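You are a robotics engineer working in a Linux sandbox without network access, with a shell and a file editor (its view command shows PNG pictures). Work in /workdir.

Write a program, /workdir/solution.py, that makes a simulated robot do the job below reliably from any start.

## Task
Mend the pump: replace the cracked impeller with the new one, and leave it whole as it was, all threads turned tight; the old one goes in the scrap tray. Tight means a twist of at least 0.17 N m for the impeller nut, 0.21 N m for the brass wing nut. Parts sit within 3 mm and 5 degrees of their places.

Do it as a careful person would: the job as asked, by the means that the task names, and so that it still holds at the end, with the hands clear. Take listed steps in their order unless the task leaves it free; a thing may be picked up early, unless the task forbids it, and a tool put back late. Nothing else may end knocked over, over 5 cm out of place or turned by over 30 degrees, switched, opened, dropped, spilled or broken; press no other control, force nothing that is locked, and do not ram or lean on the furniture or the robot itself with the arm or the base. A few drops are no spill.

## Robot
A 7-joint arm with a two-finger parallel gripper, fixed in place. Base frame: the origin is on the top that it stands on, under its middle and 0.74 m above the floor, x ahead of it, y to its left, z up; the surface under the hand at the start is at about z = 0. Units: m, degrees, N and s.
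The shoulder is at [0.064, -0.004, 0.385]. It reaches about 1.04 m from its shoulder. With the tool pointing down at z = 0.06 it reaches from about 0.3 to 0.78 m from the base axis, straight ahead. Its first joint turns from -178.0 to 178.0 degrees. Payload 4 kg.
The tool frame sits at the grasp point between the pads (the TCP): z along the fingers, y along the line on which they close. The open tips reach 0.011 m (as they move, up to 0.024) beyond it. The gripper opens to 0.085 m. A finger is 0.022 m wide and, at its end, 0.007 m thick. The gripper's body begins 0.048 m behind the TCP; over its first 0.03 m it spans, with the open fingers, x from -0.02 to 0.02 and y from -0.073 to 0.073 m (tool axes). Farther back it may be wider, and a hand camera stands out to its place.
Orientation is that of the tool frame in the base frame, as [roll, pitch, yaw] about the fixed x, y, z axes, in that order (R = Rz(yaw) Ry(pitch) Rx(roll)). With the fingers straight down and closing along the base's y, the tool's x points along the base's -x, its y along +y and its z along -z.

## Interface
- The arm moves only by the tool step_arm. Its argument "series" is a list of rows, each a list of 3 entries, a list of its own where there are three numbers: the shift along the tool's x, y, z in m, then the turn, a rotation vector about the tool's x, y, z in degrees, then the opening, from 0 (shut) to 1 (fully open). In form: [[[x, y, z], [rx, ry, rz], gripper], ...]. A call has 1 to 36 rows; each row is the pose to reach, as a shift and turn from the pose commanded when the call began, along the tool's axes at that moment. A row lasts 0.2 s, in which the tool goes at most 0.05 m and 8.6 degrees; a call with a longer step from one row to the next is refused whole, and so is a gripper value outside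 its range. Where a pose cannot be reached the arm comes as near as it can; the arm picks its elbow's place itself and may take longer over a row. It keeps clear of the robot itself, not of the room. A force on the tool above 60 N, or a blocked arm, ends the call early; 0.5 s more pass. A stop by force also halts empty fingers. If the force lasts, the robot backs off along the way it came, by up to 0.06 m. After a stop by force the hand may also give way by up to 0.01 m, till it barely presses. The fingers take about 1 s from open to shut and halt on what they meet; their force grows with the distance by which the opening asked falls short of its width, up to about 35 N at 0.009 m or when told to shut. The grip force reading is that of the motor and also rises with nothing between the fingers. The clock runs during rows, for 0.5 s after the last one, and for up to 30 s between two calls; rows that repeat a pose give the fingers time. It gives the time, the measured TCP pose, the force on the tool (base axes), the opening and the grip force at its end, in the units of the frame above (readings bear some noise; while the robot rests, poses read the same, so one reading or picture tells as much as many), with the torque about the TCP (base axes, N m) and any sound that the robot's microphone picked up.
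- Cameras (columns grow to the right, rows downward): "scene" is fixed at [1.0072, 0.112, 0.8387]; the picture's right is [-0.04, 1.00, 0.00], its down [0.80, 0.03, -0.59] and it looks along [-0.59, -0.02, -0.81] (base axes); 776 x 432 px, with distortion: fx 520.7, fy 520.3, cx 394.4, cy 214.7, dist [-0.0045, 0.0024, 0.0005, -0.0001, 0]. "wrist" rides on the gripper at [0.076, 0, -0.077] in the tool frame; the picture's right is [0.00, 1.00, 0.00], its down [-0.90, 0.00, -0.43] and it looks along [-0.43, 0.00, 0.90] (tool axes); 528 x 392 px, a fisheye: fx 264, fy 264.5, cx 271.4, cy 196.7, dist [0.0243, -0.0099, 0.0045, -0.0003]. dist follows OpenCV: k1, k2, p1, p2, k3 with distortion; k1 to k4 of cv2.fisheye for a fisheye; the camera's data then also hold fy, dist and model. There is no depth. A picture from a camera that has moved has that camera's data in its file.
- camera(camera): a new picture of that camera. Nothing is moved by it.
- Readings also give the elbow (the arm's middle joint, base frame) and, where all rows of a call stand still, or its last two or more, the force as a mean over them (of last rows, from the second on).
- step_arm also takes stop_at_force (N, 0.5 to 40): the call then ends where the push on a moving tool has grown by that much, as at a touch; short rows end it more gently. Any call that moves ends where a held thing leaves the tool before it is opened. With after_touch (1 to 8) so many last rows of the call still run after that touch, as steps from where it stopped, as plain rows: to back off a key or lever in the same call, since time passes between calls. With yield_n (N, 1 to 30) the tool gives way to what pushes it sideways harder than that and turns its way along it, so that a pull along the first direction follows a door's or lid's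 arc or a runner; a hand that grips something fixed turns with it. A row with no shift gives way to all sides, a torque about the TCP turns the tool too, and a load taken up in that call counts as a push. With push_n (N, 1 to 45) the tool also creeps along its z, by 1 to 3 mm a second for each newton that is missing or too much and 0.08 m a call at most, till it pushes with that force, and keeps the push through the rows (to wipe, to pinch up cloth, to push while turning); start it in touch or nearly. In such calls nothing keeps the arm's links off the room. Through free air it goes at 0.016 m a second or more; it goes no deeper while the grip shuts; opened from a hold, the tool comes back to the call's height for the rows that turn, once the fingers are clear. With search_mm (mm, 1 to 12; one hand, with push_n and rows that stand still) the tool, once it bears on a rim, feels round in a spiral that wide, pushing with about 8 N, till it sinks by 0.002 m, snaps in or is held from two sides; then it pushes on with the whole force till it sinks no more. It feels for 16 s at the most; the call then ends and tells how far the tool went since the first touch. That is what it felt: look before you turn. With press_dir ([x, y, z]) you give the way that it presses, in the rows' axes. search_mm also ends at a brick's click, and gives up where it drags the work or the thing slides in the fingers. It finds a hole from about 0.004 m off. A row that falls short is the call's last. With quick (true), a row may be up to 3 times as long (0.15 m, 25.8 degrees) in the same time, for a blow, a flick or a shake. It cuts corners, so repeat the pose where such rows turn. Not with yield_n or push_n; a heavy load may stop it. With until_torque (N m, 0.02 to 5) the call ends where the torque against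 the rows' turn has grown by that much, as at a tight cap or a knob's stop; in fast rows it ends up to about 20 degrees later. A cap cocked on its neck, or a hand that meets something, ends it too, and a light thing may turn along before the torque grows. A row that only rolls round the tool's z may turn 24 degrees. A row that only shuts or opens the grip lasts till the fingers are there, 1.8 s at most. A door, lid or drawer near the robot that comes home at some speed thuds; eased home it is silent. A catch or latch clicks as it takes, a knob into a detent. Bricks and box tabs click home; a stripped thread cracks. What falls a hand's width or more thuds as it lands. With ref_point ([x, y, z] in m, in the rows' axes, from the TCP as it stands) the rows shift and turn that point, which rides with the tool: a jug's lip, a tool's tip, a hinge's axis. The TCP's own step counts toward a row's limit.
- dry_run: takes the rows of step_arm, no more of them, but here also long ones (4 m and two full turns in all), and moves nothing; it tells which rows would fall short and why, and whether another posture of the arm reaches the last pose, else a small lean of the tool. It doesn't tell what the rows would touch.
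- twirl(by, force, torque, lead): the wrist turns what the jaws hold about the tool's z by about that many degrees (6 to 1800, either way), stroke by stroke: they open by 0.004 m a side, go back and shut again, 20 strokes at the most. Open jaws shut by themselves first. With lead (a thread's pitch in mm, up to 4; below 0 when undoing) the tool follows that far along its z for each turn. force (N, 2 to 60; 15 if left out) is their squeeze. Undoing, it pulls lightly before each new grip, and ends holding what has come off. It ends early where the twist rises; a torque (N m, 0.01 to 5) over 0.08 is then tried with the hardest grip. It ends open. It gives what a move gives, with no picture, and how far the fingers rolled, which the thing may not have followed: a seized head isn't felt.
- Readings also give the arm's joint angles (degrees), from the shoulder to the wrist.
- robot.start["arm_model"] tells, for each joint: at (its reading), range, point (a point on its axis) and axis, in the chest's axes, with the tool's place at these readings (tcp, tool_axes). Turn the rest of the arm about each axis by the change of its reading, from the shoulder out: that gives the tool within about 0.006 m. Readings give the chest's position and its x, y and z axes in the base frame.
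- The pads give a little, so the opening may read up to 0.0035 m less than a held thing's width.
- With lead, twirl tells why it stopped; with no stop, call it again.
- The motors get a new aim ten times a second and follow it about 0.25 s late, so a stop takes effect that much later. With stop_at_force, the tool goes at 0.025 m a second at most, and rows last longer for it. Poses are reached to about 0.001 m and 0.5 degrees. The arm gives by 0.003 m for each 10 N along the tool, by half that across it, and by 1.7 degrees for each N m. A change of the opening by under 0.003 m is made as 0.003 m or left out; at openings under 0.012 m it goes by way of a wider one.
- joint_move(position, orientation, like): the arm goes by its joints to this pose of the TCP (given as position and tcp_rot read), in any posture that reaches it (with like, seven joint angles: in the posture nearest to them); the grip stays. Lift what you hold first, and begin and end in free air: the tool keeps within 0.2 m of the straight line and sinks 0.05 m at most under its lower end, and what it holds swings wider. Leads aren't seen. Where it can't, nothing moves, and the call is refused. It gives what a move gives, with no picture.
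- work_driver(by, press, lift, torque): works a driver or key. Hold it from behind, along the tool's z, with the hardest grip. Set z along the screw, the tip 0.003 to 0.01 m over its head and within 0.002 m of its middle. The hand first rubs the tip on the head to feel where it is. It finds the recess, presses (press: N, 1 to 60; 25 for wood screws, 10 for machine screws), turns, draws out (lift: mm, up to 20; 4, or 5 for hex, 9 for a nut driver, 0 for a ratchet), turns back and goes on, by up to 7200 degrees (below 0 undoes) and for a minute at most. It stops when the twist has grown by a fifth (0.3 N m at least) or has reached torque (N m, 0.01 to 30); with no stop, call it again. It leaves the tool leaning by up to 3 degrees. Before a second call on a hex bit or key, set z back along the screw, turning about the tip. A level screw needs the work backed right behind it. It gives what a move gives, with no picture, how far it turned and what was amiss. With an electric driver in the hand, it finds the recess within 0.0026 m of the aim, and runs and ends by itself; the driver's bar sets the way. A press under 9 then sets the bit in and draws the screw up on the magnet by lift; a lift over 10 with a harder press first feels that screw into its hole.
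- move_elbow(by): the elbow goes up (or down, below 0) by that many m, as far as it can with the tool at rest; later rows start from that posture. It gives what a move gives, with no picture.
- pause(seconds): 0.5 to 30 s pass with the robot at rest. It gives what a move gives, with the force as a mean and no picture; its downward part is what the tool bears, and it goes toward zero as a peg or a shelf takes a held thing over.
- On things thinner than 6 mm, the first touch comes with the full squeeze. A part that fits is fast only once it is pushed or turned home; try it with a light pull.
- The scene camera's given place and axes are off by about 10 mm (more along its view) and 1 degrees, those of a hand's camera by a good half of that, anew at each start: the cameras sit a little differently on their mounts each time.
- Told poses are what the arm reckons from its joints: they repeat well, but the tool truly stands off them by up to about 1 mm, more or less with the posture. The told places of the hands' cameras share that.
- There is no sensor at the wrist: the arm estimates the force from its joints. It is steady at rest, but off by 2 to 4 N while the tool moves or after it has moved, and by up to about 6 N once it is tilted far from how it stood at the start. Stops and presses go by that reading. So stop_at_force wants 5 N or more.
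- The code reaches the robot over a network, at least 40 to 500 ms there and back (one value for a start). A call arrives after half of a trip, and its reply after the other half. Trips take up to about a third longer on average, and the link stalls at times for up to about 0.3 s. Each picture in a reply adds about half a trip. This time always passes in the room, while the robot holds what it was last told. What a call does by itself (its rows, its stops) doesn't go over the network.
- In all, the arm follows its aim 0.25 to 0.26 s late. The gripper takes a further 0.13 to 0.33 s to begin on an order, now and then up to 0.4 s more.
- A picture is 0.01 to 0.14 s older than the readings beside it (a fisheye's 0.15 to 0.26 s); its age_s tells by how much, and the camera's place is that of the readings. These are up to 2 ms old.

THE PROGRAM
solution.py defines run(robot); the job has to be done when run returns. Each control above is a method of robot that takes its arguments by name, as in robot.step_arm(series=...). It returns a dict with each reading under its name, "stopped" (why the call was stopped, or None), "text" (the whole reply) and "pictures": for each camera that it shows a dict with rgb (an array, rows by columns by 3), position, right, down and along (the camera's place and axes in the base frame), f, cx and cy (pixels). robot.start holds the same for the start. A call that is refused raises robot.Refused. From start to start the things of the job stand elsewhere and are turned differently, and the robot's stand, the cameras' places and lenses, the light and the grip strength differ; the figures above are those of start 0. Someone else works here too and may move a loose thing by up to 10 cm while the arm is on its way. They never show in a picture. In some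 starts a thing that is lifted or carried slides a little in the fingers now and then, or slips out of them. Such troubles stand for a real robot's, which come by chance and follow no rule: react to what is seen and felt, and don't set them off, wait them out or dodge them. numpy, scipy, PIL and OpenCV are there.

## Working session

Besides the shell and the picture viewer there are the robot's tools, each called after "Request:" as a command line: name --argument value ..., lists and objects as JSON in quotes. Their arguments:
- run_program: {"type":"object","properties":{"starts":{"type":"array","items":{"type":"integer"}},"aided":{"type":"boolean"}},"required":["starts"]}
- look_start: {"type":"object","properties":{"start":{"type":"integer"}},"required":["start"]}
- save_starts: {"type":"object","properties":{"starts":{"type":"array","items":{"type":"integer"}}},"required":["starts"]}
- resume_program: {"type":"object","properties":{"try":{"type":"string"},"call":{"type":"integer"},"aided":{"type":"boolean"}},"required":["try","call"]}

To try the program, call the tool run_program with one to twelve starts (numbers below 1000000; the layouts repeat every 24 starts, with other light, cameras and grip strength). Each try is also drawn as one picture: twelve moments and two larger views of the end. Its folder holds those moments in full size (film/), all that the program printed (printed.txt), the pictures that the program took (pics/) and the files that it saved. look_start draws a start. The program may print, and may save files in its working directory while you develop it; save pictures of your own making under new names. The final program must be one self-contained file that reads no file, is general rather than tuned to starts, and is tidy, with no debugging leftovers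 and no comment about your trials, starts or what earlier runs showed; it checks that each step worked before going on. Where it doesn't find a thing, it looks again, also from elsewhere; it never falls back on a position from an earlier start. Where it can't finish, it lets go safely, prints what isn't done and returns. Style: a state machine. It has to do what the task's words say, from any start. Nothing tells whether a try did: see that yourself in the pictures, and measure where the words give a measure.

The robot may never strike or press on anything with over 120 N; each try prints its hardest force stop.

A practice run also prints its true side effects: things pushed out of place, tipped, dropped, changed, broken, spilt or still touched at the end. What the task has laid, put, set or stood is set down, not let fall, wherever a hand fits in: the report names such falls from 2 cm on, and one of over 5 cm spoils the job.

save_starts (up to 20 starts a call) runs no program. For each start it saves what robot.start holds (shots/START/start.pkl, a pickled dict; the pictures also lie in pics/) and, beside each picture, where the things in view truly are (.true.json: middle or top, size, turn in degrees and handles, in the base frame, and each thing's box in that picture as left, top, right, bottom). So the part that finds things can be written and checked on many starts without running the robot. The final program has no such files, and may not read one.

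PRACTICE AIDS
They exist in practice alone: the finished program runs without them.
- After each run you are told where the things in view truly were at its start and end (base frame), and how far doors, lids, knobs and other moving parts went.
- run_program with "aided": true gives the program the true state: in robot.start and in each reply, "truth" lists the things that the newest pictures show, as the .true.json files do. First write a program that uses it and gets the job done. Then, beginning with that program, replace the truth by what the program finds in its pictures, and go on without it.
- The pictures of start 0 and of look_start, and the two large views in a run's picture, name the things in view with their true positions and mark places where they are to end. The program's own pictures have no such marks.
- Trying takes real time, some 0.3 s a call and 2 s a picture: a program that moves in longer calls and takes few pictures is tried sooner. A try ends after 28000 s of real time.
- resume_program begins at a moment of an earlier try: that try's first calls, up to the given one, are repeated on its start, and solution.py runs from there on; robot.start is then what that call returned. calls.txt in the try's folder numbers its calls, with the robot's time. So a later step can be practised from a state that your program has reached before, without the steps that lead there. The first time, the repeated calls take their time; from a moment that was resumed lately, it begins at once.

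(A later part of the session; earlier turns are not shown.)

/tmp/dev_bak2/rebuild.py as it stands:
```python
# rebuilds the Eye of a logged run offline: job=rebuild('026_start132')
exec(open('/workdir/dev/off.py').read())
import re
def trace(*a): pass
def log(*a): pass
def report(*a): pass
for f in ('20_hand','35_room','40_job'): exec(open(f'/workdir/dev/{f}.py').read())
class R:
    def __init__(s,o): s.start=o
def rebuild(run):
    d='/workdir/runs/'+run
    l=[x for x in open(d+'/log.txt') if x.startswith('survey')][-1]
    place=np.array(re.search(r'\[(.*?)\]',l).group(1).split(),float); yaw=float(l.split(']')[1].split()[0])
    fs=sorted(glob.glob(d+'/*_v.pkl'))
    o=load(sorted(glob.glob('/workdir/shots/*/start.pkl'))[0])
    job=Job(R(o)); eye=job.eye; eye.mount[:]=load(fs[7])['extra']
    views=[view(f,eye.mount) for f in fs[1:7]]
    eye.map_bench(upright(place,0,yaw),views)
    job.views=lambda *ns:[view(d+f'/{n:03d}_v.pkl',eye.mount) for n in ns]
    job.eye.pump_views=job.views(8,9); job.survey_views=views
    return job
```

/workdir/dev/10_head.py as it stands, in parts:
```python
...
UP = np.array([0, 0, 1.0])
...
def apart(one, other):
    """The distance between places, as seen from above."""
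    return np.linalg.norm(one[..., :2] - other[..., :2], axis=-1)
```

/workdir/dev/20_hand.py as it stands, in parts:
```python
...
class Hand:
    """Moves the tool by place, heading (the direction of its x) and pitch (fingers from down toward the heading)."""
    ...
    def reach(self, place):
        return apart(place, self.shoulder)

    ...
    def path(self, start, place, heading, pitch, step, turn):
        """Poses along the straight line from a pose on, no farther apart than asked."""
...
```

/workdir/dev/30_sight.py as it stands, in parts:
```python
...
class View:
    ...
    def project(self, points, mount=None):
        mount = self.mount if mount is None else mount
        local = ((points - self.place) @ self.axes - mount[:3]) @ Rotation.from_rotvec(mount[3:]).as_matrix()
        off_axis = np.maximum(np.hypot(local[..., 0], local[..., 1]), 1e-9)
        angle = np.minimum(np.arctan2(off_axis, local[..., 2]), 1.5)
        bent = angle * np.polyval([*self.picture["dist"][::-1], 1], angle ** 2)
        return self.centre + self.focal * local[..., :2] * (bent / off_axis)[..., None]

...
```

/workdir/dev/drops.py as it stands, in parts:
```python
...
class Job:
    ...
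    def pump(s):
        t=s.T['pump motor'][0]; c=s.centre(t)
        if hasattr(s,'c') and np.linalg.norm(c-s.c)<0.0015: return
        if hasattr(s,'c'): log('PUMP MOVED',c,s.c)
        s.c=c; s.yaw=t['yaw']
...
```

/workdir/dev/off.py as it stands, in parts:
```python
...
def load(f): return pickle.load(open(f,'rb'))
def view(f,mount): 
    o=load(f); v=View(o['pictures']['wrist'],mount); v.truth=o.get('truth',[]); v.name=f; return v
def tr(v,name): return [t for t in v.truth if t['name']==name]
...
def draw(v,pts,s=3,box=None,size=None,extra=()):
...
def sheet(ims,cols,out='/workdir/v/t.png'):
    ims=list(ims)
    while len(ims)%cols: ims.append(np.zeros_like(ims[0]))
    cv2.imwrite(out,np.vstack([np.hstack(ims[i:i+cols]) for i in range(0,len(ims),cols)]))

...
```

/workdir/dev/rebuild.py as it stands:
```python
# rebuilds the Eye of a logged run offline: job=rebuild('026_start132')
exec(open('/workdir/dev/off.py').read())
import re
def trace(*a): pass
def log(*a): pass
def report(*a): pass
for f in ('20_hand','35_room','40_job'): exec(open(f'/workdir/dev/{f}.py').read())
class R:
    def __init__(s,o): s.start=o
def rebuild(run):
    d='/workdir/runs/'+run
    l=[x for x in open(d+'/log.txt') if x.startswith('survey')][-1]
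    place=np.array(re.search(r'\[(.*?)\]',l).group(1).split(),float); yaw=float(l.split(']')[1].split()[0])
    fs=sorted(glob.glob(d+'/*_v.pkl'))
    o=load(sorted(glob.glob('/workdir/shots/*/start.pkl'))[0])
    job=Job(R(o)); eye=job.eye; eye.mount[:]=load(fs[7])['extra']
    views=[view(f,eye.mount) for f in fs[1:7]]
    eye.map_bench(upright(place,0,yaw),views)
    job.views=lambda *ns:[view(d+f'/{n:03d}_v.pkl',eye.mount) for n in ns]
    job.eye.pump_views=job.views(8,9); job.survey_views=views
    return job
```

Request:
run_program --starts '[153,154,156,158,162,163,164,165,166,167,168,169]' --aided true

```text
start 153: the program ran to its end; ended at 2036 s after 741 calls; force stops 0; side effects: none; picture: runs/029_start153/film.png
truly, at the start (base frame, m): impeller middle [0.416, 0.327, 0.013], turned -69.0 degrees; pump housing middle [0.289, 0.39, 0.104], turned 90.0 degrees; impeller nut middle [0.272, 0.39, 0.116], turned 90.0 degrees; brass wing nut middle [0.272, 0.328, 0.12], turned 90.0 degrees; brass wing nut middle [0.272, 0.452, 0.12], turned 90.0 degrees; scrap tray inside top [0.293, 0.549, 0.004], turned -3.0 degrees; pump motor middle [0.264, 0.39, 0.061], turned 90.0 degrees; scrap tray middle [0.293, 0.549, 0.016], turned -3.0 degrees; drain pump leaflet middle [-0.026, 0.465, 0.133], turned 94.0 degrees
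truly, at the end (base frame, m): impeller middle [0.272, 0.39, 0.096], turned -30.0 degrees; pump housing middle [0.288, 0.391, 0.104], turned 90.0 degrees; impeller nut middle [0.272, 0.39, 0.116], turned 125.0 degrees; brass wing nut middle [0.272, 0.328, 0.12], turned -24.0 degrees; brass wing nut middle [0.272, 0.452, 0.12], turned -24.0 degrees; cracked impeller middle [0.29, 0.551, 0.017], turned -143.0 degrees; scrap tray inside top [0.291, 0.551, 0.004], turned -3.0 degrees; pump motor middle [0.264, 0.39, 0.061], turned 90.0 degrees; scrap tray middle [0.291, 0.551, 0.016], turned -3.0 degrees; drain pump leaflet middle [-0.026, 0.465, 0.133], turned 94.0 degrees
The pump is mended and tight; the cracked impeller is in the scrap tray.

start 154: the program ran to its end; ended at 2290 s after 808 calls; force stops 1, the hardest at 62 N; side effects: none; picture: runs/029_start154/film.png
truly, at the start (base frame, m): impeller middle [0.357, -0.112, 0.013], turned -14.0 degrees; pump housing middle [0.49, -0.089, 0.104], turned 0.0 degrees; impeller nut middle [0.49, -0.072, 0.116], turned 0.0 degrees; brass wing nut middle [0.428, -0.072, 0.12], turned 0.0 degrees; brass wing nut middle [0.552, -0.072, 0.12], turned 0.0 degrees; scrap tray inside top [0.74, -0.067, 0.004], turned -4.0 degrees; drain pump leaflet middle [0.361, 0.295, 0.133], turned -8.0 degrees
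truly, at the end (base frame, m): pump housing middle [0.491, -0.089, 0.104], turned -1.0 degrees; impeller nut middle [0.49, -0.072, 0.116], turned 32.0 degrees; brass wing nut middle [0.428, -0.072, 0.12], turned 81.0 degrees; brass wing nut middle [0.552, -0.072, 0.12], turned 90.0 degrees; cracked impeller middle [0.741, -0.067, 0.017], turned -36.0 degrees; scrap tray inside top [0.74, -0.067, 0.004], turned -4.0 degrees; pump motor middle [0.49, -0.064, 0.061], turned 0.0 degrees; scrap tray middle [0.74, -0.067, 0.016], turned -4.0 degrees; drain pump leaflet middle [0.361, 0.295, 0.133], turned -8.0 degrees
The pump is mended and tight; the cracked impeller is in the scrap tray.

start 156: the program ran to its end; ended at 2425 s after 841 calls; force stops 0; side effects: none; picture: runs/029_start156/film.png
truly, at the start (base frame, m): impeller middle [0.395, 0.276, 0.013], turned -121.0 degrees; pump housing middle [0.339, 0.49, 0.104], turned 90.0 degrees; impeller nut middle [0.322, 0.49, 0.116], turned 90.0 degrees; brass wing nut middle [0.322, 0.428, 0.12], turned 90.0 degrees; brass wing nut middle [0.322, 0.552, 0.12], turned 90.0 degrees; scrap tray inside top [0.317, 0.74, 0.004], turned 86.0 degrees; pump motor middle [0.314, 0.49, 0.061], turned 90.0 degrees
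truly, at the end (base frame, m): pump housing middle [0.339, 0.49, 0.104], turned 90.0 degrees; impeller nut middle [0.322, 0.49, 0.116], turned 109.0 degrees; brass wing nut middle [0.322, 0.428, 0.12], turned 153.0 degrees; brass wing nut middle [0.334, 0.566, 0.01], turned -157.0 degrees; cracked impeller middle [0.319, 0.742, 0.017], turned -139.0 degrees; scrap tray inside top [0.317, 0.74, 0.004], turned 86.0 degrees; pump motor middle [0.314, 0.49, 0.061], turned 90.0 degrees; scrap tray middle [0.317, 0.74, 0.016], turned 86.0 degrees; drain pump leaflet middle [0.032, 0.511, 0.133], turned 78.0 degrees
Not done: build the wing nut

start 158: the program ran to its end; ended at 1683 s after 581 calls; force stops 0; side effects: none; picture: runs/029_start158/film.png
truly, at the start (base frame, m): impeller middle [0.44, 0.432, 0.013], turned -152.0 degrees; pump housing middle [0.339, 0.49, 0.104], turned 90.0 degrees; impeller nut middle [0.322, 0.49, 0.116], turned 90.0 degrees; brass wing nut middle [0.322, 0.428, 0.12], turned 90.0 degrees; brass wing nut middle [0.322, 0.552, 0.12], turned 90.0 degrees; scrap tray inside top [0.317, 0.74, 0.004], turned 86.0 degrees; pump motor middle [0.314, 0.49, 0.061], turned 90.0 degrees
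truly, at the end (base frame, m): impeller middle [0.44, 0.432, 0.013], turned -152.0 degrees; pump housing middle [0.323, 0.422, 0.098], turned 178.0 degrees; impeller nut middle [0.322, 0.49, 0.116], turned 90.0 degrees; brass wing nut middle [0.373, 0.34, 0.01], turned -72.0 degrees; brass wing nut middle [0.232, 0.6, 0.01], turned -76.0 degrees; cracked impeller middle [0.322, 0.49, 0.097], turned 90.0 degrees; scrap tray inside top [0.317, 0.74, 0.004], turned 86.0 degrees; pump motor middle [0.314, 0.49, 0.061], turned 90.0 degrees
Not done: strip the housing, strip the impeller nut, scrap the cracked impeller, build the new impeller, build the impeller nut, build the housing, build the wing nut, build the wing nut

start 162: the program ran to its end; ended at 1865 s after 604 calls; force stops 0; side effects: none; picture: runs/029_start162/film.png
truly, at the start (base frame, m): impeller middle [0.393, 0.028, 0.013], turned 122.0 degrees; pump housing middle [0.551, 0.142, 0.104], turned 45.0 degrees; impeller nut middle [0.539, 0.154, 0.116], turned 45.0 degrees; brass wing nut middle [0.495, 0.11, 0.12], turned 45.0 degrees; brass wing nut middle [0.583, 0.198, 0.12], turned 45.0 degrees; scrap tray inside top [0.712, 0.334, 0.004], turned 41.0 degrees; pump motor middle [0.533, 0.16, 0.061], turned 45.0 degrees; drain pump leaflet middle [0.292, 0.357, 0.133], turned 56.0 degrees; scrap tray middle [0.712, 0.334, 0.016], turned 41.0 degrees
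truly, at the end (base frame, m): impeller middle [0.539, 0.154, 0.096], turned 165.0 degrees; pump housing middle [0.551, 0.142, 0.104], turned 45.0 degrees; impeller nut middle [0.539, 0.154, 0.116], turned 166.0 degrees; brass wing nut middle [0.495, 0.11, 0.12], turned 113.0 degrees; brass wing nut middle [0.582, 0.198, 0.12], turned -54.0 degrees; cracked impeller middle [0.713, 0.334, 0.017], turned -123.0 degrees; scrap tray inside top [0.712, 0.334, 0.004], turned 41.0 degrees; pump motor middle [0.533, 0.16, 0.061], turned 46.0 degrees; drain pump leaflet middle [0.292, 0.357, 0.133], turned 56.0 degrees; scrap tray middle [0.712, 0.334, 0.016], turned 41.0 degrees
The pump is mended and tight; the cracked impeller is in the scrap tray.

start 163: the program ran to its end; ended at 2104 s after 765 calls; force stops 2, the hardest at 60 N; side effects: pump nut on the floor; picture: runs/029_start163/film.png
truly, at the start (base frame, m): impeller middle [0.413, -0.061, 0.013], turned -143.0 degrees; pump housing middle [0.551, 0.142, 0.104], turned 45.0 degrees; impeller nut middle [0.539, 0.154, 0.116], turned 45.0 degrees; brass wing nut middle [0.495, 0.11, 0.12], turned 45.0 degrees; brass wing nut middle [0.583, 0.198, 0.12], turned 45.0 degrees; scrap tray inside top [0.712, 0.334, 0.004], turned 41.0 degrees; pump motor middle [0.533, 0.16, 0.061], turned 45.0 degrees
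truly, at the end (base frame, m): impeller middle [0.413, -0.061, 0.013], turned -143.0 degrees; pump housing middle [0.515, 0.258, 0.026], turned 59.0 degrees; brass wing nut middle [0.552, 0.002, 0.01], turned -149.0 degrees; brass wing nut middle [0.743, 0.12, 0.01], turned -124.0 degrees; cracked impeller middle [0.536, 0.145, 0.097], turned 58.0 degrees; scrap tray inside top [0.712, 0.334, 0.004], turned 41.0 degrees; drain pump leaflet middle [0.358, 0.469, 0.133], turned 56.0 degrees
Not done: strip the impeller nut, scrap the cracked impeller, build the new impeller, build the impeller nut, build the housing, build the wing nut, build the wing nut

start 164: the program ran to its end; ended at 1359 s after 516 calls; force stops 0; side effects: none; picture: runs/029_start164/film.png
truly, at the start (base frame, m): impeller middle [0.093, 0.363, 0.013], turned -89.0 degrees; pump housing middle [0.268, 0.425, 0.104], turned 45.0 degrees; impeller nut middle [0.256, 0.437, 0.116], turned 45.0 degrees; brass wing nut middle [0.212, 0.393, 0.12], turned 45.0 degrees; brass wing nut middle [0.3, 0.481, 0.12], turned 45.0 degrees; scrap tray inside top [0.429, 0.617, 0.004], turned 41.0 degrees; pump motor middle [0.25, 0.443, 0.061], turned 45.0 degrees
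truly, at the end (base frame, m): impeller middle [0.093, 0.363, 0.013], turned -89.0 degrees; pump housing middle [0.289, 0.407, 0.104], turned 47.0 degrees; brass wing nut middle [0.234, 0.282, 0.01], turned 173.0 degrees; brass wing nut middle [0.417, 0.417, 0.01], turned -33.0 degrees; cracked impeller middle [0.256, 0.437, 0.097], turned 45.0 degrees; scrap tray inside top [0.429, 0.617, 0.004], turned 41.0 degrees; drain pump leaflet middle [-0.035, 0.561, 0.133], turned 52.0 degrees
Not done: strip the housing, strip the impeller nut, scrap the cracked impeller, build the new impeller, build the impeller nut, build the housing, build the wing nut, build the wing nut

start 165: the program ran to its end; ended at 2229 s after 811 calls; force stops 0; side effects: none; picture: runs/029_start165/film.png
truly, at the start (base frame, m): impeller middle [0.355, 0.134, 0.013], turned 30.0 degrees; pump housing middle [0.48, 0.213, 0.104], turned 45.0 degrees; impeller nut middle [0.468, 0.225, 0.116], turned 45.0 degrees; brass wing nut middle [0.424, 0.181, 0.12], turned 45.0 degrees; brass wing nut middle [0.512, 0.269, 0.12], turned 45.0 degrees; scrap tray inside top [0.641, 0.405, 0.004], turned 41.0 degrees; drain pump leaflet middle [0.291, 0.526, 0.133], turned 33.0 degrees; pump motor middle [0.462, 0.231, 0.061], turned 45.0 degrees; scrap tray middle [0.641, 0.405, 0.016], turned 41.0 degrees
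truly, at the end (base frame, m): pump housing middle [0.477, 0.249, 0.104], turned 48.0 degrees; impeller nut middle [0.464, 0.26, 0.116], turned 108.0 degrees; brass wing nut middle [0.423, 0.214, 0.12], turned 129.0 degrees; brass wing nut middle [0.506, 0.306, 0.12], turned -47.0 degrees; cracked impeller middle [0.642, 0.407, 0.017], turned 65.0 degrees; scrap tray inside top [0.642, 0.406, 0.004], turned 41.0 degrees; pump motor middle [0.458, 0.265, 0.061], turned 48.0 degrees; scrap tray middle [0.642, 0.406, 0.016], turned 41.0 degrees; drain pump leaflet middle [0.285, 0.537, 0.133], turned 34.0 degrees
The pump is mended and tight; the cracked impeller is in the scrap tray.

start 166: the program ran to its end; ended at 1844 s after 652 calls; force stops 0; side effects: none; picture: runs/029_start166/film.png
truly, at the start (base frame, m): impeller middle [0.31, 0.087, 0.013], turned -79.0 degrees; pump housing middle [0.48, 0.213, 0.104], turned 45.0 degrees; impeller nut middle [0.468, 0.225, 0.116], turned 45.0 degrees; brass wing nut middle [0.424, 0.181, 0.12], turned 45.0 degrees; brass wing nut middle [0.512, 0.269, 0.12], turned 45.0 degrees; scrap tray inside top [0.641, 0.405, 0.004], turned 41.0 degrees; pump motor middle [0.462, 0.231, 0.061], turned 45.0 degrees; drain pump leaflet middle [0.234, 0.371, 0.133], turned 61.0 degrees; scrap tray middle [0.641, 0.405, 0.016], turned 41.0 degrees
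truly, at the end (base frame, m): pump housing middle [0.481, 0.212, 0.104], turned 45.0 degrees; impeller nut middle [0.468, 0.225, 0.116], turned -69.0 degrees; brass wing nut middle [0.425, 0.181, 0.12], turned 125.0 degrees; brass wing nut middle [0.512, 0.269, 0.12], turned -51.0 degrees; cracked impeller middle [0.642, 0.405, 0.017], turned 65.0 degrees; scrap tray inside top [0.641, 0.405, 0.004], turned 41.0 degrees; pump motor middle [0.463, 0.23, 0.061], turned 45.0 degrees; drain pump leaflet middle [0.234, 0.371, 0.133], turned 61.0 degrees; scrap tray middle [0.641, 0.405, 0.016], turned 41.0 degrees
The pump is mended and tight; the cracked impeller is in the scrap tray.

start 167: the program ran to its end; ended at 1803 s after 709 calls; force stops 0; side effects: none; picture: runs/029_start167/film.png
truly, at the start (base frame, m): impeller middle [0.292, 0.323, 0.013], turned 9.0 degrees; pump housing middle [0.289, 0.49, 0.104], turned 90.0 degrees; impeller nut middle [0.272, 0.49, 0.116], turned 90.0 degrees; brass wing nut middle [0.272, 0.428, 0.12], turned 90.0 degrees; brass wing nut middle [0.272, 0.552, 0.12], turned 90.0 degrees; scrap tray inside top [0.267, 0.74, 0.004], turned 86.0 degrees; pump motor middle [0.264, 0.49, 0.061], turned 90.0 degrees
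truly, at the end (base frame, m): impeller middle [0.272, 0.46, 0.104], turned 11.0 degrees; pump housing middle [0.393, 0.394, 0.026], turned 54.0 degrees; impeller nut middle [0.382, 0.316, 0.008], turned -30.0 degrees; brass wing nut middle [0.202, 0.359, 0.01], turned 9.0 degrees; brass wing nut middle [0.461, 0.532, 0.01], turned 83.0 degrees; cracked impeller middle [0.269, 0.751, 0.017], turned 164.0 degrees; scrap tray inside top [0.268, 0.748, 0.004], turned 86.0 degrees; pump motor middle [0.264, 0.49, 0.061], turned 90.0 degrees
Not done: build the new impeller, build the impeller nut, build the housing, build the wing nut, build the wing nut

start 168: the program ran to its end; ended at 1010 s after 334 calls; force stops 0; side effects: none; picture: runs/029_start168/film.png
truly, at the start (base frame, m): impeller middle [0.319, 0.01, 0.013], turned -90.0 degrees; pump housing middle [0.48, 0.142, 0.104], turned 45.0 degrees; impeller nut middle [0.468, 0.154, 0.116], turned 45.0 degrees; brass wing nut middle [0.424, 0.11, 0.12], turned 45.0 degrees; brass wing nut middle [0.512, 0.198, 0.12], turned 45.0 degrees; cracked impeller middle [0.468, 0.154, 0.097], turned 45.0 degrees; scrap tray inside top [0.641, 0.334, 0.004], turned 41.0 degrees; pump motor middle [0.462, 0.16, 0.061], turned 45.0 degrees; drain pump leaflet middle [0.286, 0.367, 0.133], turned 29.0 degrees; scrap tray middle [0.641, 0.334, 0.016], turned 41.0 degrees
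truly, at the end (base frame, m): impeller middle [0.319, 0.01, 0.013], turned -90.0 degrees; pump housing middle [0.626, 0.015, 0.026], turned -21.0 degrees; impeller nut middle [0.538, -0.036, 0.008], turned 157.0 degrees; brass wing nut middle [0.452, 0.007, 0.01], turned 160.0 degrees; brass wing nut middle [0.613, 0.156, 0.01], turned -11.0 degrees; cracked impeller middle [0.641, 0.335, 0.017], turned 60.0 degrees; scrap tray inside top [0.641, 0.334, 0.004], turned 41.0 degrees; pump motor middle [0.463, 0.16, 0.061], turned 45.0 degrees; drain pump leaflet middle [0.286, 0.367, 0.133], turned 29.0 degrees
Not done: build the new impeller, build the impeller nut, build the housing, build the wing nut, build the wing nut

start 169: the program ran to its end; ended at 1512 s after 524 calls; force stops 0; side effects: none; picture: runs/029_start169/film.png
truly, at the start (base frame, m): impeller middle [0.376, -0.135, 0.013], turned -4.0 degrees; pump housing middle [0.551, 0.142, 0.104], turned 45.0 degrees; brass wing nut middle [0.495, 0.11, 0.12], turned 45.0 degrees; brass wing nut middle [0.583, 0.198, 0.12], turned 45.0 degrees; scrap tray inside top [0.712, 0.334, 0.004], turned 41.0 degrees; pump motor middle [0.533, 0.16, 0.061], turned 45.0 degrees
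truly, at the end (base frame, m): impeller middle [0.539, 0.154, 0.097], turned 165.0 degrees; pump housing middle [0.616, -0.002, 0.026], turned 71.0 degrees; impeller nut middle [0.337, 0.14, 0.008], turned -38.0 degrees; brass wing nut middle [0.47, 0.025, 0.01], turned 124.0 degrees; brass wing nut middle [0.55, 0.305, 0.01], turned -148.0 degrees; cracked impeller middle [0.716, 0.336, 0.017], turned -3.0 degrees; scrap tray inside top [0.712, 0.334, 0.004], turned 41.0 degrees; pump motor middle [0.533, 0.16, 0.061], turned 45.0 degrees
Not done: build the impeller nut, build the housing, build the wing nut, build the wing nut
```

```bash
cd /workdir; python3 dev/brief.py runs/029_start{154,156,158,163,164,165,167,168,169}
```

```text
start154 | 
  DROP wing nut 0.0619 #13:t90 #15:t90 !the fingers cannot get at the wing nut 201.2 #17:t90 #19:t90 !the fingers cannot get at the wing nut 217.5 #21:t90 #23:t90 !the fingers cannot get at the wing nut 233.8 #25:t90 #27:t90 !the fingers cannot get at the wing nut 250.2 #29:t90 #31:t90 R60>0/19 #33:t90 R0>60/29 . | 
  DROP wing nut 0.0623 #45:t122 #47:t122 SHOVE !the move ended early: the force on the tool passed its limit at 62 N (the readings are from after the stop) 592.6 #49:t122 #51:t122 SHOVE #55:t122 SHOVE #57:t90 R0>60/29 . | 
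  DROP housing 0.0592 #69:t159 #71:t159 R0>60/25 #75:t180 R-45>90/21 . | 
  DROP cracked impeller 0.0643 #95:t179/z93 #97:t179/z93 R-45>75/56 . | 
  DROP nut 0.0759 . R0>0/24 . | 
  DROP housing 0.0624 #137:t159 #139:t159 R0>60/25 #143:t180 R-15>75/25 #147:t90/z61 R15>-60/44 !the arm does not reach there 1842.7 . | |
start156 | 
  DROP wing nut 0.0623 #13:t122 #15:t122 R0>-30/31 #17:t90 R0>60/29 . | 
  DROP wing nut 0.0627 #29:t90 #31:t90 R0>60/29 . | 
  DROP housing 0.0332 !the housing is nowhere to be seen 780.7 #63:t29/z106 #65:t29/z106 R0>-30/44 . | 
  DROP nut 0.0218 #77:t0(BAD 1mm t180) #79:t180 R60>-30/24 #85:t90 R-30>60/24 #87:t180 R60>-30/24 !the move ended early: the held thing left the tool 1221.3 #89:t180 #91:t180 R60>-30/24 #93:t90 R-30>60/24 . | 
  DROP cracked impeller 0.0319 #105:t11/z96 #107:t11/z96 R0>-15/23 !the move ended early: the held thing left the tool 1443.9 #109:t0/z95 #111:t0/z95 R0>0/23 . | 
  DROP nut 0.0612 #133:t180 #135:t180 R60>-30/24 #137:t90 R-30>60/24 !the move ended early: the held thing left the tool 1787.0 . | !the move ended early: the held thing left the tool 1999.1 . | 
  DROP wing nut 0.0516 . !the fingers cannot get at the wing nut 2320.4 . !the fingers cannot get at the wing nut 2339.3 . !the fingers cannot get at the wing nut 2358.2 . !the fingers cannot get at the wing nut 2377.4 . !the fingers cannot get at the wing nut 2398.1 . !the fingers cannot get at the wing nut 2418.1
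start158 | 
  DROP wing nut 0.0622 #13:t90 #15:t90 R0>60/29 !the fingers missed the wing nut 247.4 . R-15>-15/31 . | | 
  DROP housing 0.0688 !the housing is nowhere to be seen 717.4 !the housing is nowhere to be seen 910.3 !the housing is nowhere to be seen 1092.7 !the housing is nowhere to be seen 1285.0 !the housing is nowhere to be seen 1498.5 !the housing is nowhere to be seen 1677.8
start163 | 
  DROP wing nut 0.0619 #13:t122 #15:t122 R60>-45/31 . | 
  DROP wing nut 0.0619 #27:t122 #29:t122 SHOVE !the move ended early: the force on the tool passed its limit at 60 N (the readings are from after the stop) 483.5 #31:t122 #33:t122 SHOVE #37:t90 R-15>0/19 #39:t90 R0>60/29 !the fingers missed the wing nut 622.0 . | 
  DROP housing 0.1037 . | 
  DROP nut 0.0155 !the impeller nut is nowhere to be seen 1024.2 !the move ended early: the force on the tool passed its limit at 60 N (the readings are from after the stop) 1185.5 !the impeller nut is nowhere to be seen 1339.0 !the impeller nut is nowhere to be seen 1484.2 !the impeller nut is nowhere to be seen 1646.7 !the impeller nut is nowhere to be seen 1793.2 !the impeller nut is nowhere to be seen 1955.6 !the impeller nut is nowhere to be seen 2099.7
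start164 | 
  DROP wing nut 0.0732 #13:t122 #15:t122 R0>-30/31 #17:t90 R-15>60/29 . | 
  DROP wing nut 0.062 . | 
  DROP housing 0.0324 !it found no way there; nothing moved 659.6 !it found no way there; nothing moved 800.0 !it found no way there; nothing moved 937.0 !it found no way there; nothing moved 1091.2 !it found no way there; nothing moved 1214.4 !it found no way there; nothing moved 1355.6
start165 | 
  DROP wing nut 0.0618 #13:t0(BAD 4mm t42) #17:t0(BAD 4mm t42) PUMPSHOVE . R-15>-15/4 . | 
  DROP wing nut 0.062 #35:t180 #37:t180 R30>-45/16 . | 
  DROP housing 0.0895 #49:t159 #51:t159 R0>60/20 #55:t159 R0>60/25 !the fingers missed the housing 708.9 #59:t159 #61:t159 R0>60/25 #65:t159 R0>60/25 #69:t180 R-45>90/25 . | 
  DROP nut 0.0462 #83:t90 #85:t90 R-15>-15/24 !something is in the way of the fingers 1114.2 #87:t90q0.48 #89:t90 R30>0/15 #91:t90 R-30>60/24 . | 
  DROP cracked impeller 0.0999 . | 
  DROP nut 0.0482 #127:t90 #129:t90 R-15>60/24 . | 
  DROP housing 0.0729 #145:t180 #147:t180 R-45>90/21 . | |
start167 | | 
  DROP wing nut 0.0678 #17:t122 #19:t122 R0>30/31 #21:t90 R0>60/29 . | 
  DROP housing 0.069 #33:t144 #35:t144 R15>-45/25 #39:t159 R0>60/25 #43:t144 R0>60/25 #47:t180 R-45>90/25 . | 
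  DROP nut 0.0226 #59:t90 #67:t90 R-15>60/24 . | 
  DROP cracked impeller 0.0837 #79:t180 #81:t180 R-15>15/56 #83:t180 R-45>75/56 . | 
  DROP new impeller 0.0225 !the new impeller is nowhere to be seen 1385.2 !the new impeller is nowhere to be seen 1465.7 !the new impeller is nowhere to be seen 1546.9 !the new impeller is nowhere to be seen 1628.2 !the new impeller is nowhere to be seen 1708.8 !the new impeller is nowhere to be seen 1799.2
start168 | | 
  DROP wing nut 0.0633 . R-15>-15/4 . | 
  DROP housing 0.0234 #31:t144 #33:t144 R15>-45/25 #37:t180 R-45>90/25 . | 
  DROP nut 0.0778 . R-15>-15/24 . | !the fingers cannot get at the new impeller 922.1 . !the fingers cannot get at the new impeller 938.6 . !the fingers cannot get at the new impeller 955.1 . !the fingers cannot get at the new impeller 971.6 . !the fingers cannot get at the new impeller 987.9 . !the fingers cannot get at the new impeller 1004.1
start169 | | 
  DROP housing 0.0431 #21:t180 #23:t180 R-45>90/21 . | 
  DROP nut 0.0194 #35:t180 #37:t180 R0>60/24 #39:t180 R60>-30/24 #47:t90 R-30>60/24 . | 
  DROP cracked impeller 0.0448 #59:t141/z95 #61:t145/z93 R-45>60/56 . | 
  DROP new impeller 0.034 !the fingers missed the new impeller 1169.8 #83:t147/z93 #87:t147/z92 R-30>60/56 . | 
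  DROP nut 0.0632 #107:t90 #109:t90 R0>60/24 !the arm does not reach there 1465.1 !the arm does not reach there 1472.5 !the arm does not reach there 1480.0 !the arm does not reach there 1486.7 !the arm does not reach there 1494.2 !the arm does not reach there 1501.3
```

```bash
cd /workdir; cat > /tmp/t4.py <<'E'
exec(open('/workdir/dev/rebuild.py').read())
import json
for f in sorted(glob.glob('/workdir/shots/*/start.pkl'),key=lambda f:int(f.split('/')[-2])):
    o=load(f); h=Hand(R(o)); T={}
    for j in glob.glob(os.path.dirname(f)+'/**/*.true.json',recursive=True):
        d=json.load(open(j)); d=d if isinstance(d,list) else d.get('things',d)
        for t in d: T[t['name']]=t
    print(f.split('/')[-2],h.shoulder.round(3),[round(float(h.reach(np.array(T[n].get('centre',T[n].get('top'))))),3) if n in T else None for n in ('impeller','pump housing','scrap tray inside')])
E
OMP_NUM_THREADS=1 python3 /tmp/t4.py; grep -A22 'righting 90.*0.024, 60' runs/029_start169/log.txt | tail -24 | cut -c1-220; awk '$1>1450 && $1<1475' runs/029_start169/trace.txt | cut -c1-200
```

```text
0 [0.06 0.  ] [0.259, 0.443, 0.67]
1 [0.06 0.  ] [0.344, 0.511, 0.733]
2 [0.06 0.  ] [0.371, 0.489, 0.719]
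3 [0.06 0.  ] [0.451, 0.511, 0.733]
4 [0.06 0.  ] [0.335, 0.471, 0.708]
5 [0.06 0.  ] [0.547, 0.564, 0.783]
6 [ 0.06 -0.  ] [0.418, 0.511, 0.733]
7 [0.06 0.  ] [0.374, 0.511, 0.733]
8 [0.06 0.  ] [0.234, 0.518, 0.731]
9 [0.06 0.  ] [0.483, 0.452, 0.596]
10 [ 0.06 -0.  ] [0.317, 0.439, 0.683]
11 [ 0.06 -0.  ] [0.431, 0.541, 0.768]
12 [0.06 0.  ] [0.434, 0.564, 0.783]
13 [0.06 0.  ] [0.476, 0.511, 0.733]
14 [0.06 0.  ] [0.575, 0.564, 0.783]
15 [0.06 0.  ] [0.395, 0.564, 0.783]
16 [0.06 0.  ] [0.336, 0.444, 0.693]
17 [0.06 0.  ] [0.695, 0.511, 0.733]
18 [ 0.06 -0.  ] [0.334, 0.511, 0.733]
19 [0.06 0.  ] [0.358, 0.511, 0.732]
20 [0.06 0.  ] [0.364, 0.473, 0.719]
21 [0.06 0.  ] [0.324, 0.471, 0.708]
22 [ 0.06 -0.  ] [0.265, 0.471, 0.708]
23 [0.06 0.  ] [0.398, 0.541, 0.768]
  pump 0.5359 [0.1945 0.2491] 0.2256
--
  righting 90.0 [-158.377, 0.0, 0.046, 0.024, 60.0] [ 0.362  -0.0885  0.0306]
  grasp impeller nut [ 0.3624 -0.0885  0.0305] -142.0187
   !! 1463.7 out of reach, approached as far as the arm can: row 33 (row 33: joint 6, 7 at its end (1 is at the shoulder); short by 0.001 m and 3.0 degrees)
TROUBLE recover the arm does not reach there 1465.1
== recover impeller nut 1465.1
   !! 1471.1 out of reach, approached as far as the arm can: row 3 (row 3: joint 6, 7 at its end (1 is at the shoulder); short by 0.005 m and 5.0 degrees)
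TROUBLE recover the arm does not reach there 1472.5
== recover impeller nut 1472.5
   !! 1478.4 out of reach, approached as far as the arm can: row 6 (row 6: joint 6, 7 at its end (1 is at the shoulder); short by 0.016 m and 7.0 degrees)
TROUBLE recover the arm does not reach there 1480.0
== recover impeller nut 1480.0
   !! 1485.3 out of reach, approached as far as the arm can: row 3 (row 3: joint 6, 7 at its end (1 is at the shoulder); short by 0.009 m and 5.0 degrees)
TROUBLE recover the arm does not reach there 1486.7
== recover impeller nut 1486.7
   !! 1492.8 out of reach, approached as far as the arm can: row 4 (row 4: joint 6, 7 at its end (1 is at the shoulder); short by 0.007 m and 3.0 degrees)
TROUBLE recover the arm does not reach there 1494.2
== recover impeller nut 1494.2
   !! 1500.1 out of reach, approached as far as the arm can: row 3 (row 3: joint 6, 7 at its end (1 is at the shoulder); short by 0.014 m and 7.0 degrees)
TROUBLE recover the arm does not reach there 1501.3
== give_up impeller nut 1501.3
   !! 1507.0 out of reach, approached as far as the arm can: row 2 (row 2: joint 6, 7 at its end (1 is at the shoulder); short by 0.016 m and 6.0 degrees)
   !! 1509.5 heard: thud
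1450.5 [0.3622, -0.0884, 0.0305] [180.0, 0.0, -158.4] [-0.2, 0.8, -2.8] [-0.21, -0.03, 0.06] 0.0231 38.2 [-26.0, 51.4, -12.7, 131.1, -80.1, -10.0, -60.4] 
1455.7 [0.3621, -0.089, 0.1753] [180.0, 0.1, -158.4] [-3.0, -0.6, -2.9] [0.05, -0.43, -0.16] 0.0231 38.1 [-50.9, 33.8, -46.9, 128.0, -136.1, -35.8, -7.2] 
1463.7 [0.3896, 0.0084, 0.175] [179.9, 0.0, 83.5] [-1.0, -0.6, -1.9] [-0.03, -0.21, -0.03] 0.0231 37.7 [-37.8, 97.6, -118.3, 125.4, -100.5, -117.4, 175.3] 
1465.1 [0.3864, -0.0002, 0.1752] [-179.9, 0.2, 64.4] [-0.9, 0.8, -1.1] [-0.23, -0.04, -0.07] 0.0231 37.7 [-43.8, 88.4, -108.4, 125.5, -102.4, -104.1, 160.8] 
1466.0 [0.3865, -0.0002, 0.1751] [-179.9, 0.2, 64.5] [-1.2, 0.8, -1.2] [-0.21, -0.08, -0.06] 0.0231 37.8 [-43.8, 88.4, -108.5, 125.5, -102.4, -104.2, 160.9] 
1468.0 [0.3865, -0.0002, 0.1795] [-180.0, -0.3, 64.5] [-0.2, -2.3, -1.8] [0.19, -0.04, -0.19] 0.0231 38.0 [-45.2, 85.3, -106.5, 125.5, -103.6, -100.3, 162.3] 
1471.1 [0.399, -0.0039, 0.1767] [179.8, 0.0, 79.5] [0.1, -1.7, -1.9] [0.15, 0.05, 0.07] 0.0231 38.2 [-39.8, 97.4, -118.0, 123.7, -99.6, -117.3, 175.2] 
1472.5 [0.3867, 0.0, 0.1803] [179.9, -0.2, 64.3] [-0.5, -1.0, -1.1] [0.17, -0.08, 0.06] 0.0231 37.7 [-44.2, 87.6, -108.9, 125.4, -103.1, -103.7, 161.1] 
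1473.5 [0.3868, 0.0, 0.1802] [180.0, -0.2, 64.4] [-0.5, -1.1, -1.5] [0.18, -0.08, 0.06] 0.0231 37.1 [-44.2, 87.7, -108.9, 125.4, -103.1, -103.8, 161.1] 
```

```bash
cd /workdir; grep -A24 'STAGED housing' runs/029_start164/log.txt | cut -c1-200; awk '$1>645 && $1<670' runs/029_start164/trace.txt | cut -c1-200; echo; grep -B3 -A3 'passed its limit' runs/029_start163/log.txt runs/029_start154/log.txt | cut -c1-250; awk '$1>470 && $1<486' runs/029_start163/trace.txt | cut -c1-200;  awk '$1>1170 && $1<1188' runs/029_start163/trace.txt | cut -c1-200; awk '$1>578 && $1<595' runs/029_start154/trace.txt | cut -c1-200
```

```text
STAGED housing at r 0.0324
TROUBLE strip staged drop 8 537.2
== recover housing 537.2
  pump 0.4179 [-0.1156 -0.0038] -0.337
  on pump [0.11, 0.19, 0.19]
  look housing [0.2553 0.4374] 0.1261 0.1948
  look housing [0.3453 0.2674] 0.1157 0.0
  look housing [0.4453 0.4474] 0.2791 0.0
  look housing [0.1453 0.2674] 0.0848 0.0
  look housing [0.0653 0.4474] 0.0 0.0
  look housing [0.2853 0.6274] 0.0 0.0
  look housing [0.5453 0.2674] 0.0 0.0
  look housing [0.2653 0.0874] 0.0 0.0
TROUBLE recover it found no way there; nothing moved 659.6
Traceback (most recent call last):
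  File "solution.py", line 1282, in run
    state = getattr(self, state)()
  File "solution.py", line 1355, in recover
    self.locate(self.part)
    ~~~~~~~~~~~^^^^^^^^^^^
  File "solution.py", line 1385, in locate
    seen = best_of([seen, eye.search(thing, eye.places_round_pump(last))])
                          ~~~~~~~~~~^^^^^^^^^^^^^^^^^^^^^^^^^^^^^^^^^^^^
  File "solution.py", line 1231, in search
    best = best_of([best, self.look_for(thing, place)])
650.9 [0.2658, 0.0877, 0.2098] [-175.3, 0.9, 103.0] [-1.1, -0.7, 1.7] [0.05, -0.26, 0.06] 0.0853 0.2 [6.8, 14.8, -19.1, 137.2, 8.3, 34.0, 70.4] 
653.4 [0.2657, 0.0881, 0.3204] [-175.3, 0.9, 102.9] [0.2, -1.3, 1.0] [0.08, 0.0, 0.15] 0.0853 0.1 [2.1, -1.0, -20.3, 125.1, -0.3, 60.6, 80.6] 
657.8 [-0.0554, 0.2864, 0.3201] [-180.0, -0.1, 31.8] [1.6, -0.6, 0.5] [0.11, 0.1, 0.16] 0.0853 0.0 [62.1, 13.3, -58.3, 115.7, 13.5, 57.9, -95.2] 
659.6 [-0.0547, 0.287, 0.3707] [-180.0, -0.1, 31.8] [1.1, -1.1, 0.3] [0.02, 0.1, 0.19] 0.0853 0.1 [49.9, 11.0, -70.7, 109.2, 11.3, 67.5, -92.9] 
663.8 [0.2552, 0.4377, 0.3697] [-179.9, 0.1, -14.1] [0.1, -0.9, -0.3] [0.08, -0.17, 0.29] 0.0853 0.1 [65.6, 24.9, -0.3, 81.3, 0.1, 73.8, -80.0] 
664.7 [0.2551, 0.4377, 0.3701] [-179.9, 0.0, -14.1] [0.0, -0.8, -0.3] [0.06, -0.17, 0.29] 0.0853 0.1 [65.6, 24.8, -0.4, 81.3, 0.1, 73.8, -80.0] 
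666.6 [0.2552, 0.4365, 0.2106] [-179.9, 0.0, -14.1] [-0.1, -0.5, 1.4] [-0.05, -0.23, 0.13] 0.0853 0.0 [65.4, 35.2, -0.4, 96.4, 0.3, 48.3, -80.1] 

runs/029_start163/log.txt-  look wing nut [0.6161 0.1352] 0.8813 0.0
runs/029_start163/log.txt-  found#29 wing nut [0.6159 0.135  0.0066] tilt 122 q1.00  ERR [-0.  1. -0.] yaw 1 truetilt 122
runs/029_start163/log.txt-  shove 10.0 [0.5985 0.0939 0.0244] [0.6383 0.1414 0.0244] 100.0986 60.0
runs/029_start163/log.txt:   !! 483.5 stops so far: 1, the hardest at 60 N | stopped in row 8: the force on the tool passed its limit at 60 N (the readings are from after the stop); the commanded pose is now the measured one
runs/029_start163/log.txt:TROUBLE recover the move ended early: stopped in row 8: the force on the tool passed its limit at 60 N (the readings are from after the stop) 483.5
runs/029_start163/log.txt-== recover wing nut 483.5
runs/029_start163/log.txt-   !! 485.1 stops so far: 1, the hardest at 60 N
runs/029_start163/log.txt-   !! 486.8 stops so far: 1, the hardest at 60 N
--
runs/029_start163/log.txt-   !! 1179.9 stops so far: 1, the hardest at 60 N
runs/029_start163/log.txt-   !! 1181.5 stops so far: 1, the hardest at 60 N
runs/029_start163/log.txt-   !! 1182.6 stops so far: 1, the hardest at 60 N
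runs/029_start163/log.txt:   !! 1185.5 stops so far: 2, the hardest at 60 N | stopped in row 11: the force on the tool passed its limit at 60 N (the readings are from after the stop); the commanded pose is now the measured one
runs/029_start163/log.txt:TROUBLE recover the move ended early: stopped in row 11: the force on the tool passed its limit at 60 N (the readings are from after the stop) 1185.5
runs/029_start163/log.txt-== recover impeller nut 1185.5
runs/029_start163/log.txt-   !! 1189.2 stops so far: 2, the hardest at 60 N
runs/029_start163/log.txt-   !! 1191.2 stops so far: 2, the hardest at 60 N
--
runs/029_start154/log.txt-  look wing nut [ 0.5519 -0.1091] 0.8137 0.0
runs/029_start154/log.txt-  found#47 wing nut [ 0.5518 -0.1092  0.0066] tilt 122 q0.93  ERR [-0.  1. -0.] yaw -1 truetilt 122
runs/029_start154/log.txt-  shove 10.0 [ 0.5053 -0.1652  0.0244] [ 0.5987 -0.0868  0.0244] 120.3477 60.0
runs/029_start154/log.txt:   !! 592.6 stops so far: 1, the hardest at 62 N | stopped in row 8: the force on the tool passed its limit at 62 N (the readings are from after the stop); the commanded pose is now the measured one
runs/029_start154/log.txt:TROUBLE recover the move ended early: stopped in row 8: the force on the tool passed its limit at 62 N (the readings are from after the stop) 592.6
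runs/029_start154/log.txt-== recover wing nut 592.6
runs/029_start154/log.txt-   !! 594.1 stops so far: 1, the hardest at 62 N
runs/029_start154/log.txt-   !! 595.4 stops so far: 1, the hardest at 62 N
478.4 [0.5992, 0.0941, 0.2108] [180.0, 0.2, 110.0] [1.5, 0.2, 0.5] [-0.08, 0.22, -0.06] 0.0 30.4 [13.6, 42.6, 6.5, 81.1, -5.0, 56.5, 104.0] 
481.0 [0.5993, 0.0935, 0.2102] [179.4, -59.9, 110.6] [3.2, -0.5, 2.1] [-0.2, 0.07, 0.29] 0.0 30.3 [-20.6, 69.3, -16.4, 55.9, -33.7, 91.5, 130.5] 
483.5 [0.5988, 0.0871, 0.1091] [177.8, -61.8, 112.7] [2.9, 0.0, 1.9] [-0.2, -0.05, 0.51] 0.0 0.1 [-21.2, 81.5, -17.1, 49.5, -31.4, 89.7, 135.9] stopped in row 8: the force on the tool passed its limit
485.1 [0.5984, 0.087, 0.1093] [178.0, -61.8, 112.6] [1.5, -0.8, 2.8] [-0.28, -0.1, 0.64] 0.0199 0.0 [-21.1, 81.4, -17.1, 49.5, -31.3, 89.8, 135.8] 
1176.2 [0.5296, 0.504, 0.3207] [177.0, -0.6, 127.0] [0.0, 1.7, 0.4] [-0.06, -0.22, -0.03] 0.0851 0.0 [44.9, 58.9, -9.7, 26.7, 8.4, 91.6, 77.8] 
1179.9 [0.4171, 0.6577, 0.3142] [164.3, -6.6, 144.5] [26.1, -28.1, -8.6] [2.76, 2.0, 1.63] 0.0851 0.0 [55.3, 56.4, -14.5, 36.3, 8.1, 71.6, 80.4] 
1181.5 [0.4185, 0.6565, 0.3156] [164.4, -5.6, 144.6] [28.4, -28.9, -9.6] [2.88, 2.3, 1.51] 0.0851 0.0 [55.8, 56.6, -14.0, 35.4, 8.7, 72.5, 80.4] 
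1182.6 [0.4214, 0.6564, 0.3176] [164.4, -4.3, 145.5] [19.2, -41.8, -11.0] [3.89, 1.22, 2.88] 0.0851 0.1 [56.2, 57.1, -13.9, 33.8, 9.8, 73.8, 81.2] 
1185.5 [0.4046, 0.6693, 0.3516] [175.6, -17.2, 81.6] [1.8, -0.7, 1.7] [-0.07, -0.01, 0.08] 0.0851 0.1 [60.7, 55.3, -5.5, 31.0, 3.5, 76.1, 17.5] stopped in row 11: the force on the tool passed its limi
588.1 [0.5051, -0.1653, 0.2101] [179.9, 0.2, 100.1] [0.4, 1.9, -0.5] [-0.4, 0.09, -0.1] 0.0 26.8 [-26.5, 35.4, -9.2, 97.0, 7.2, 48.0, 114.3] 
590.3 [0.5047, -0.1658, 0.2099] [179.9, -60.0, 100.0] [0.9, -1.9, -0.8] [0.14, 0.05, 0.11] 0.0 26.1 [-50.9, 71.2, -25.2, 54.8, -16.9, 100.9, 135.7] 
592.6 [0.5057, -0.1672, 0.1226] [176.8, -64.3, 103.8] [0.6, -2.5, 2.2] [0.07, 0.09, 0.09] 0.0 0.3 [-49.8, 83.5, -24.2, 46.3, -16.0, 102.2, 140.9] stopped in row 8: the force on the tool passed its lim
594.1 [0.5061, -0.1664, 0.1219] [176.8, -64.1, 103.9] [0.9, -3.7, 0.3] [0.27, 0.09, 0.0] 0.02 0.0 [-49.7, 83.4, -24.2, 46.4, -15.9, 102.0, 140.9] 
```

```bash
cd /workdir; for s in 158 164 167; do grep -n 'STAGED\|found#' runs/029_start$s/log.txt | tail -3 | cut -c1-120; done; grep -A14 'STAGED new' runs/029_start167/log.txt | cut -c1-150;  grep -A8 'STAGED housing' runs/029_start158/log.txt | cut -c1-150; cat > /tmp/t5.py <<'E'
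exec(open('/workdir/dev/rebuild.py').read())
ims=[]
for run,name,z0 in (('029_start158','pump housing',0),('029_start164','pump housing',0),('029_start167','impeller',0)):
    job=rebuild(run); P=job.eye.pump.place; fs=sorted(glob.glob('/workdir/runs/'+run+'/*_v.pkl')); got=[]
    for f in fs[::-1]:
        v=view(f,job.eye.mount); tcp=np.array(load(f)['position'])
        if apart(tcp,P)<.01: got.append((f,v))
        if len(got)==2: break
    for f,v in got:
        print(f[-10:],tr(v,name))
        c=v.project(P+.09*UP); ims.append(draw(v,P[None],box=(c,110),size=440))
sheet([ims[i] for i in (0,2,4,1,3,5)],3)
E
OMP_NUM_THREADS=1 python3 /tmp/t5.py
```

```text
33:  found#25 wing nut [0.3736 0.3396 0.01  ] tilt 0 q0.84  ERR [ 1. -0.  0.] yaw 0 truetilt 0
40:  found#29 wing nut [0.233  0.5999 0.01  ] tilt 0 q0.96  ERR [ 1. -0.  0.] yaw -1 truetilt 0
45:STAGED housing at r 0.0688
42:  found#31 wing nut [0.4167 0.4175 0.01  ] tilt 0 q0.89  ERR [-0.  0.  0.] yaw -1 truetilt 0
46:  found#35 wing nut [0.4167 0.4176 0.01  ] tilt 0 q0.90  ERR [-0.  1.  0.] yaw -1 truetilt 0
51:STAGED housing at r 0.0324
129:  found#93 cracked impeller [0.2685 0.7508 0.0165] tilt 0 q1.00  ERR [-1. -0. -1.] yaw 1 truetilt 0
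134:  found#97 new impeller [0.2753 0.3141 0.0125] tilt 0 q0.84  ERR [-1.  0. -1.] yaw -1 truetilt 0
136:STAGED new impeller at r 0.0225
STAGED new impeller at r 0.0225
TROUBLE build staged drop 5 1300.8
== recover new impeller 1300.8
  pump 0.4717 [ 0.0429 -0.3126] -0.1673
  on pump [0.02, 0.15, 0.25]
  look new impeller [0.2719 0.4897] 0.0 0.2472
  grasp new impeller [0.2724 0.4902 0.1237] -7.3986
  look new impeller [0.2819 0.2997] 0.0 0.0
  look new impeller [0.1019 0.3997] 0.0 0.0
  look new impeller [0.4619 0.4797] 0.0 0.0
  look new impeller [0.2819 0.6797] 0.0 0.0
  look new impeller [0.1019 0.5997] 0.0 0.0
  look new impeller [0.4819 0.2797] 0.0 0.0
TROUBLE recover the new impeller is nowhere to be seen 1385.2
== recover new impeller 1385.2
STAGED housing at r 0.0688
TROUBLE strip staged drop 8 537.8
== recover housing 537.8
  look housing [0.2768 0.4232] 0.2131 0.0
  pump 0.3573 [-0.0573  0.2077] -0.0942
  on pump [0.07, 0.05, 0.15]
  look housing [0.3231 0.4897] 0.2094 0.153
  grasp housing [0.3229 0.4897 0.1347] -1.9503
  look housing [0.2331 0.3197] 0.0 0.0Traceback (most recent call last):
  File "/tmp/t5.py", line 6, in <module>
    v=view(f,job.eye.mount); tcp=np.array(load(f)['position'])
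                                          ~~~~~~~^^^^^^^^^^^^
KeyError: 'position'
```

View /workdir/v/t.png

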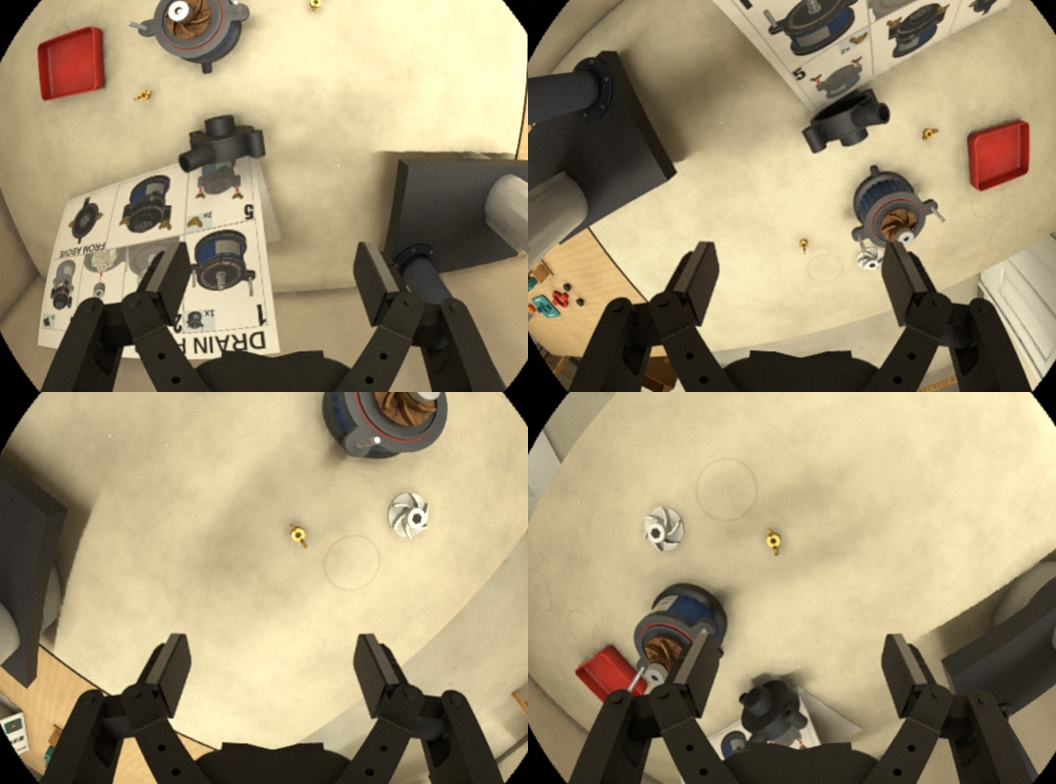

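```bash
cd /workdir; sed -i "s/tcp=np.array(load(f)\['position'\])/tcp=v.place+v.axes@np.array([0,-.0684-.0331,-.0327+.0693])/" /tmp/t5.py; OMP_NUM_THREADS=1 python3 /tmp/t5.py
```

```text
/038_v.pkl [{'name': 'impeller', 'centre': [0.291, 0.322, 0.013], 'size': [0.056, 0.056, 0.025], 'yaw': 3.0, 'tilt': 0, 'foot_top_z': [0.0, 0.025]}]Traceback (most recent call last):
  File "/tmp/t5.py", line 12, in <module>
    sheet([ims[i] for i in (0,2,4,1,3,5)],3)
           ~~~^^^
IndexError: list index out of range
```

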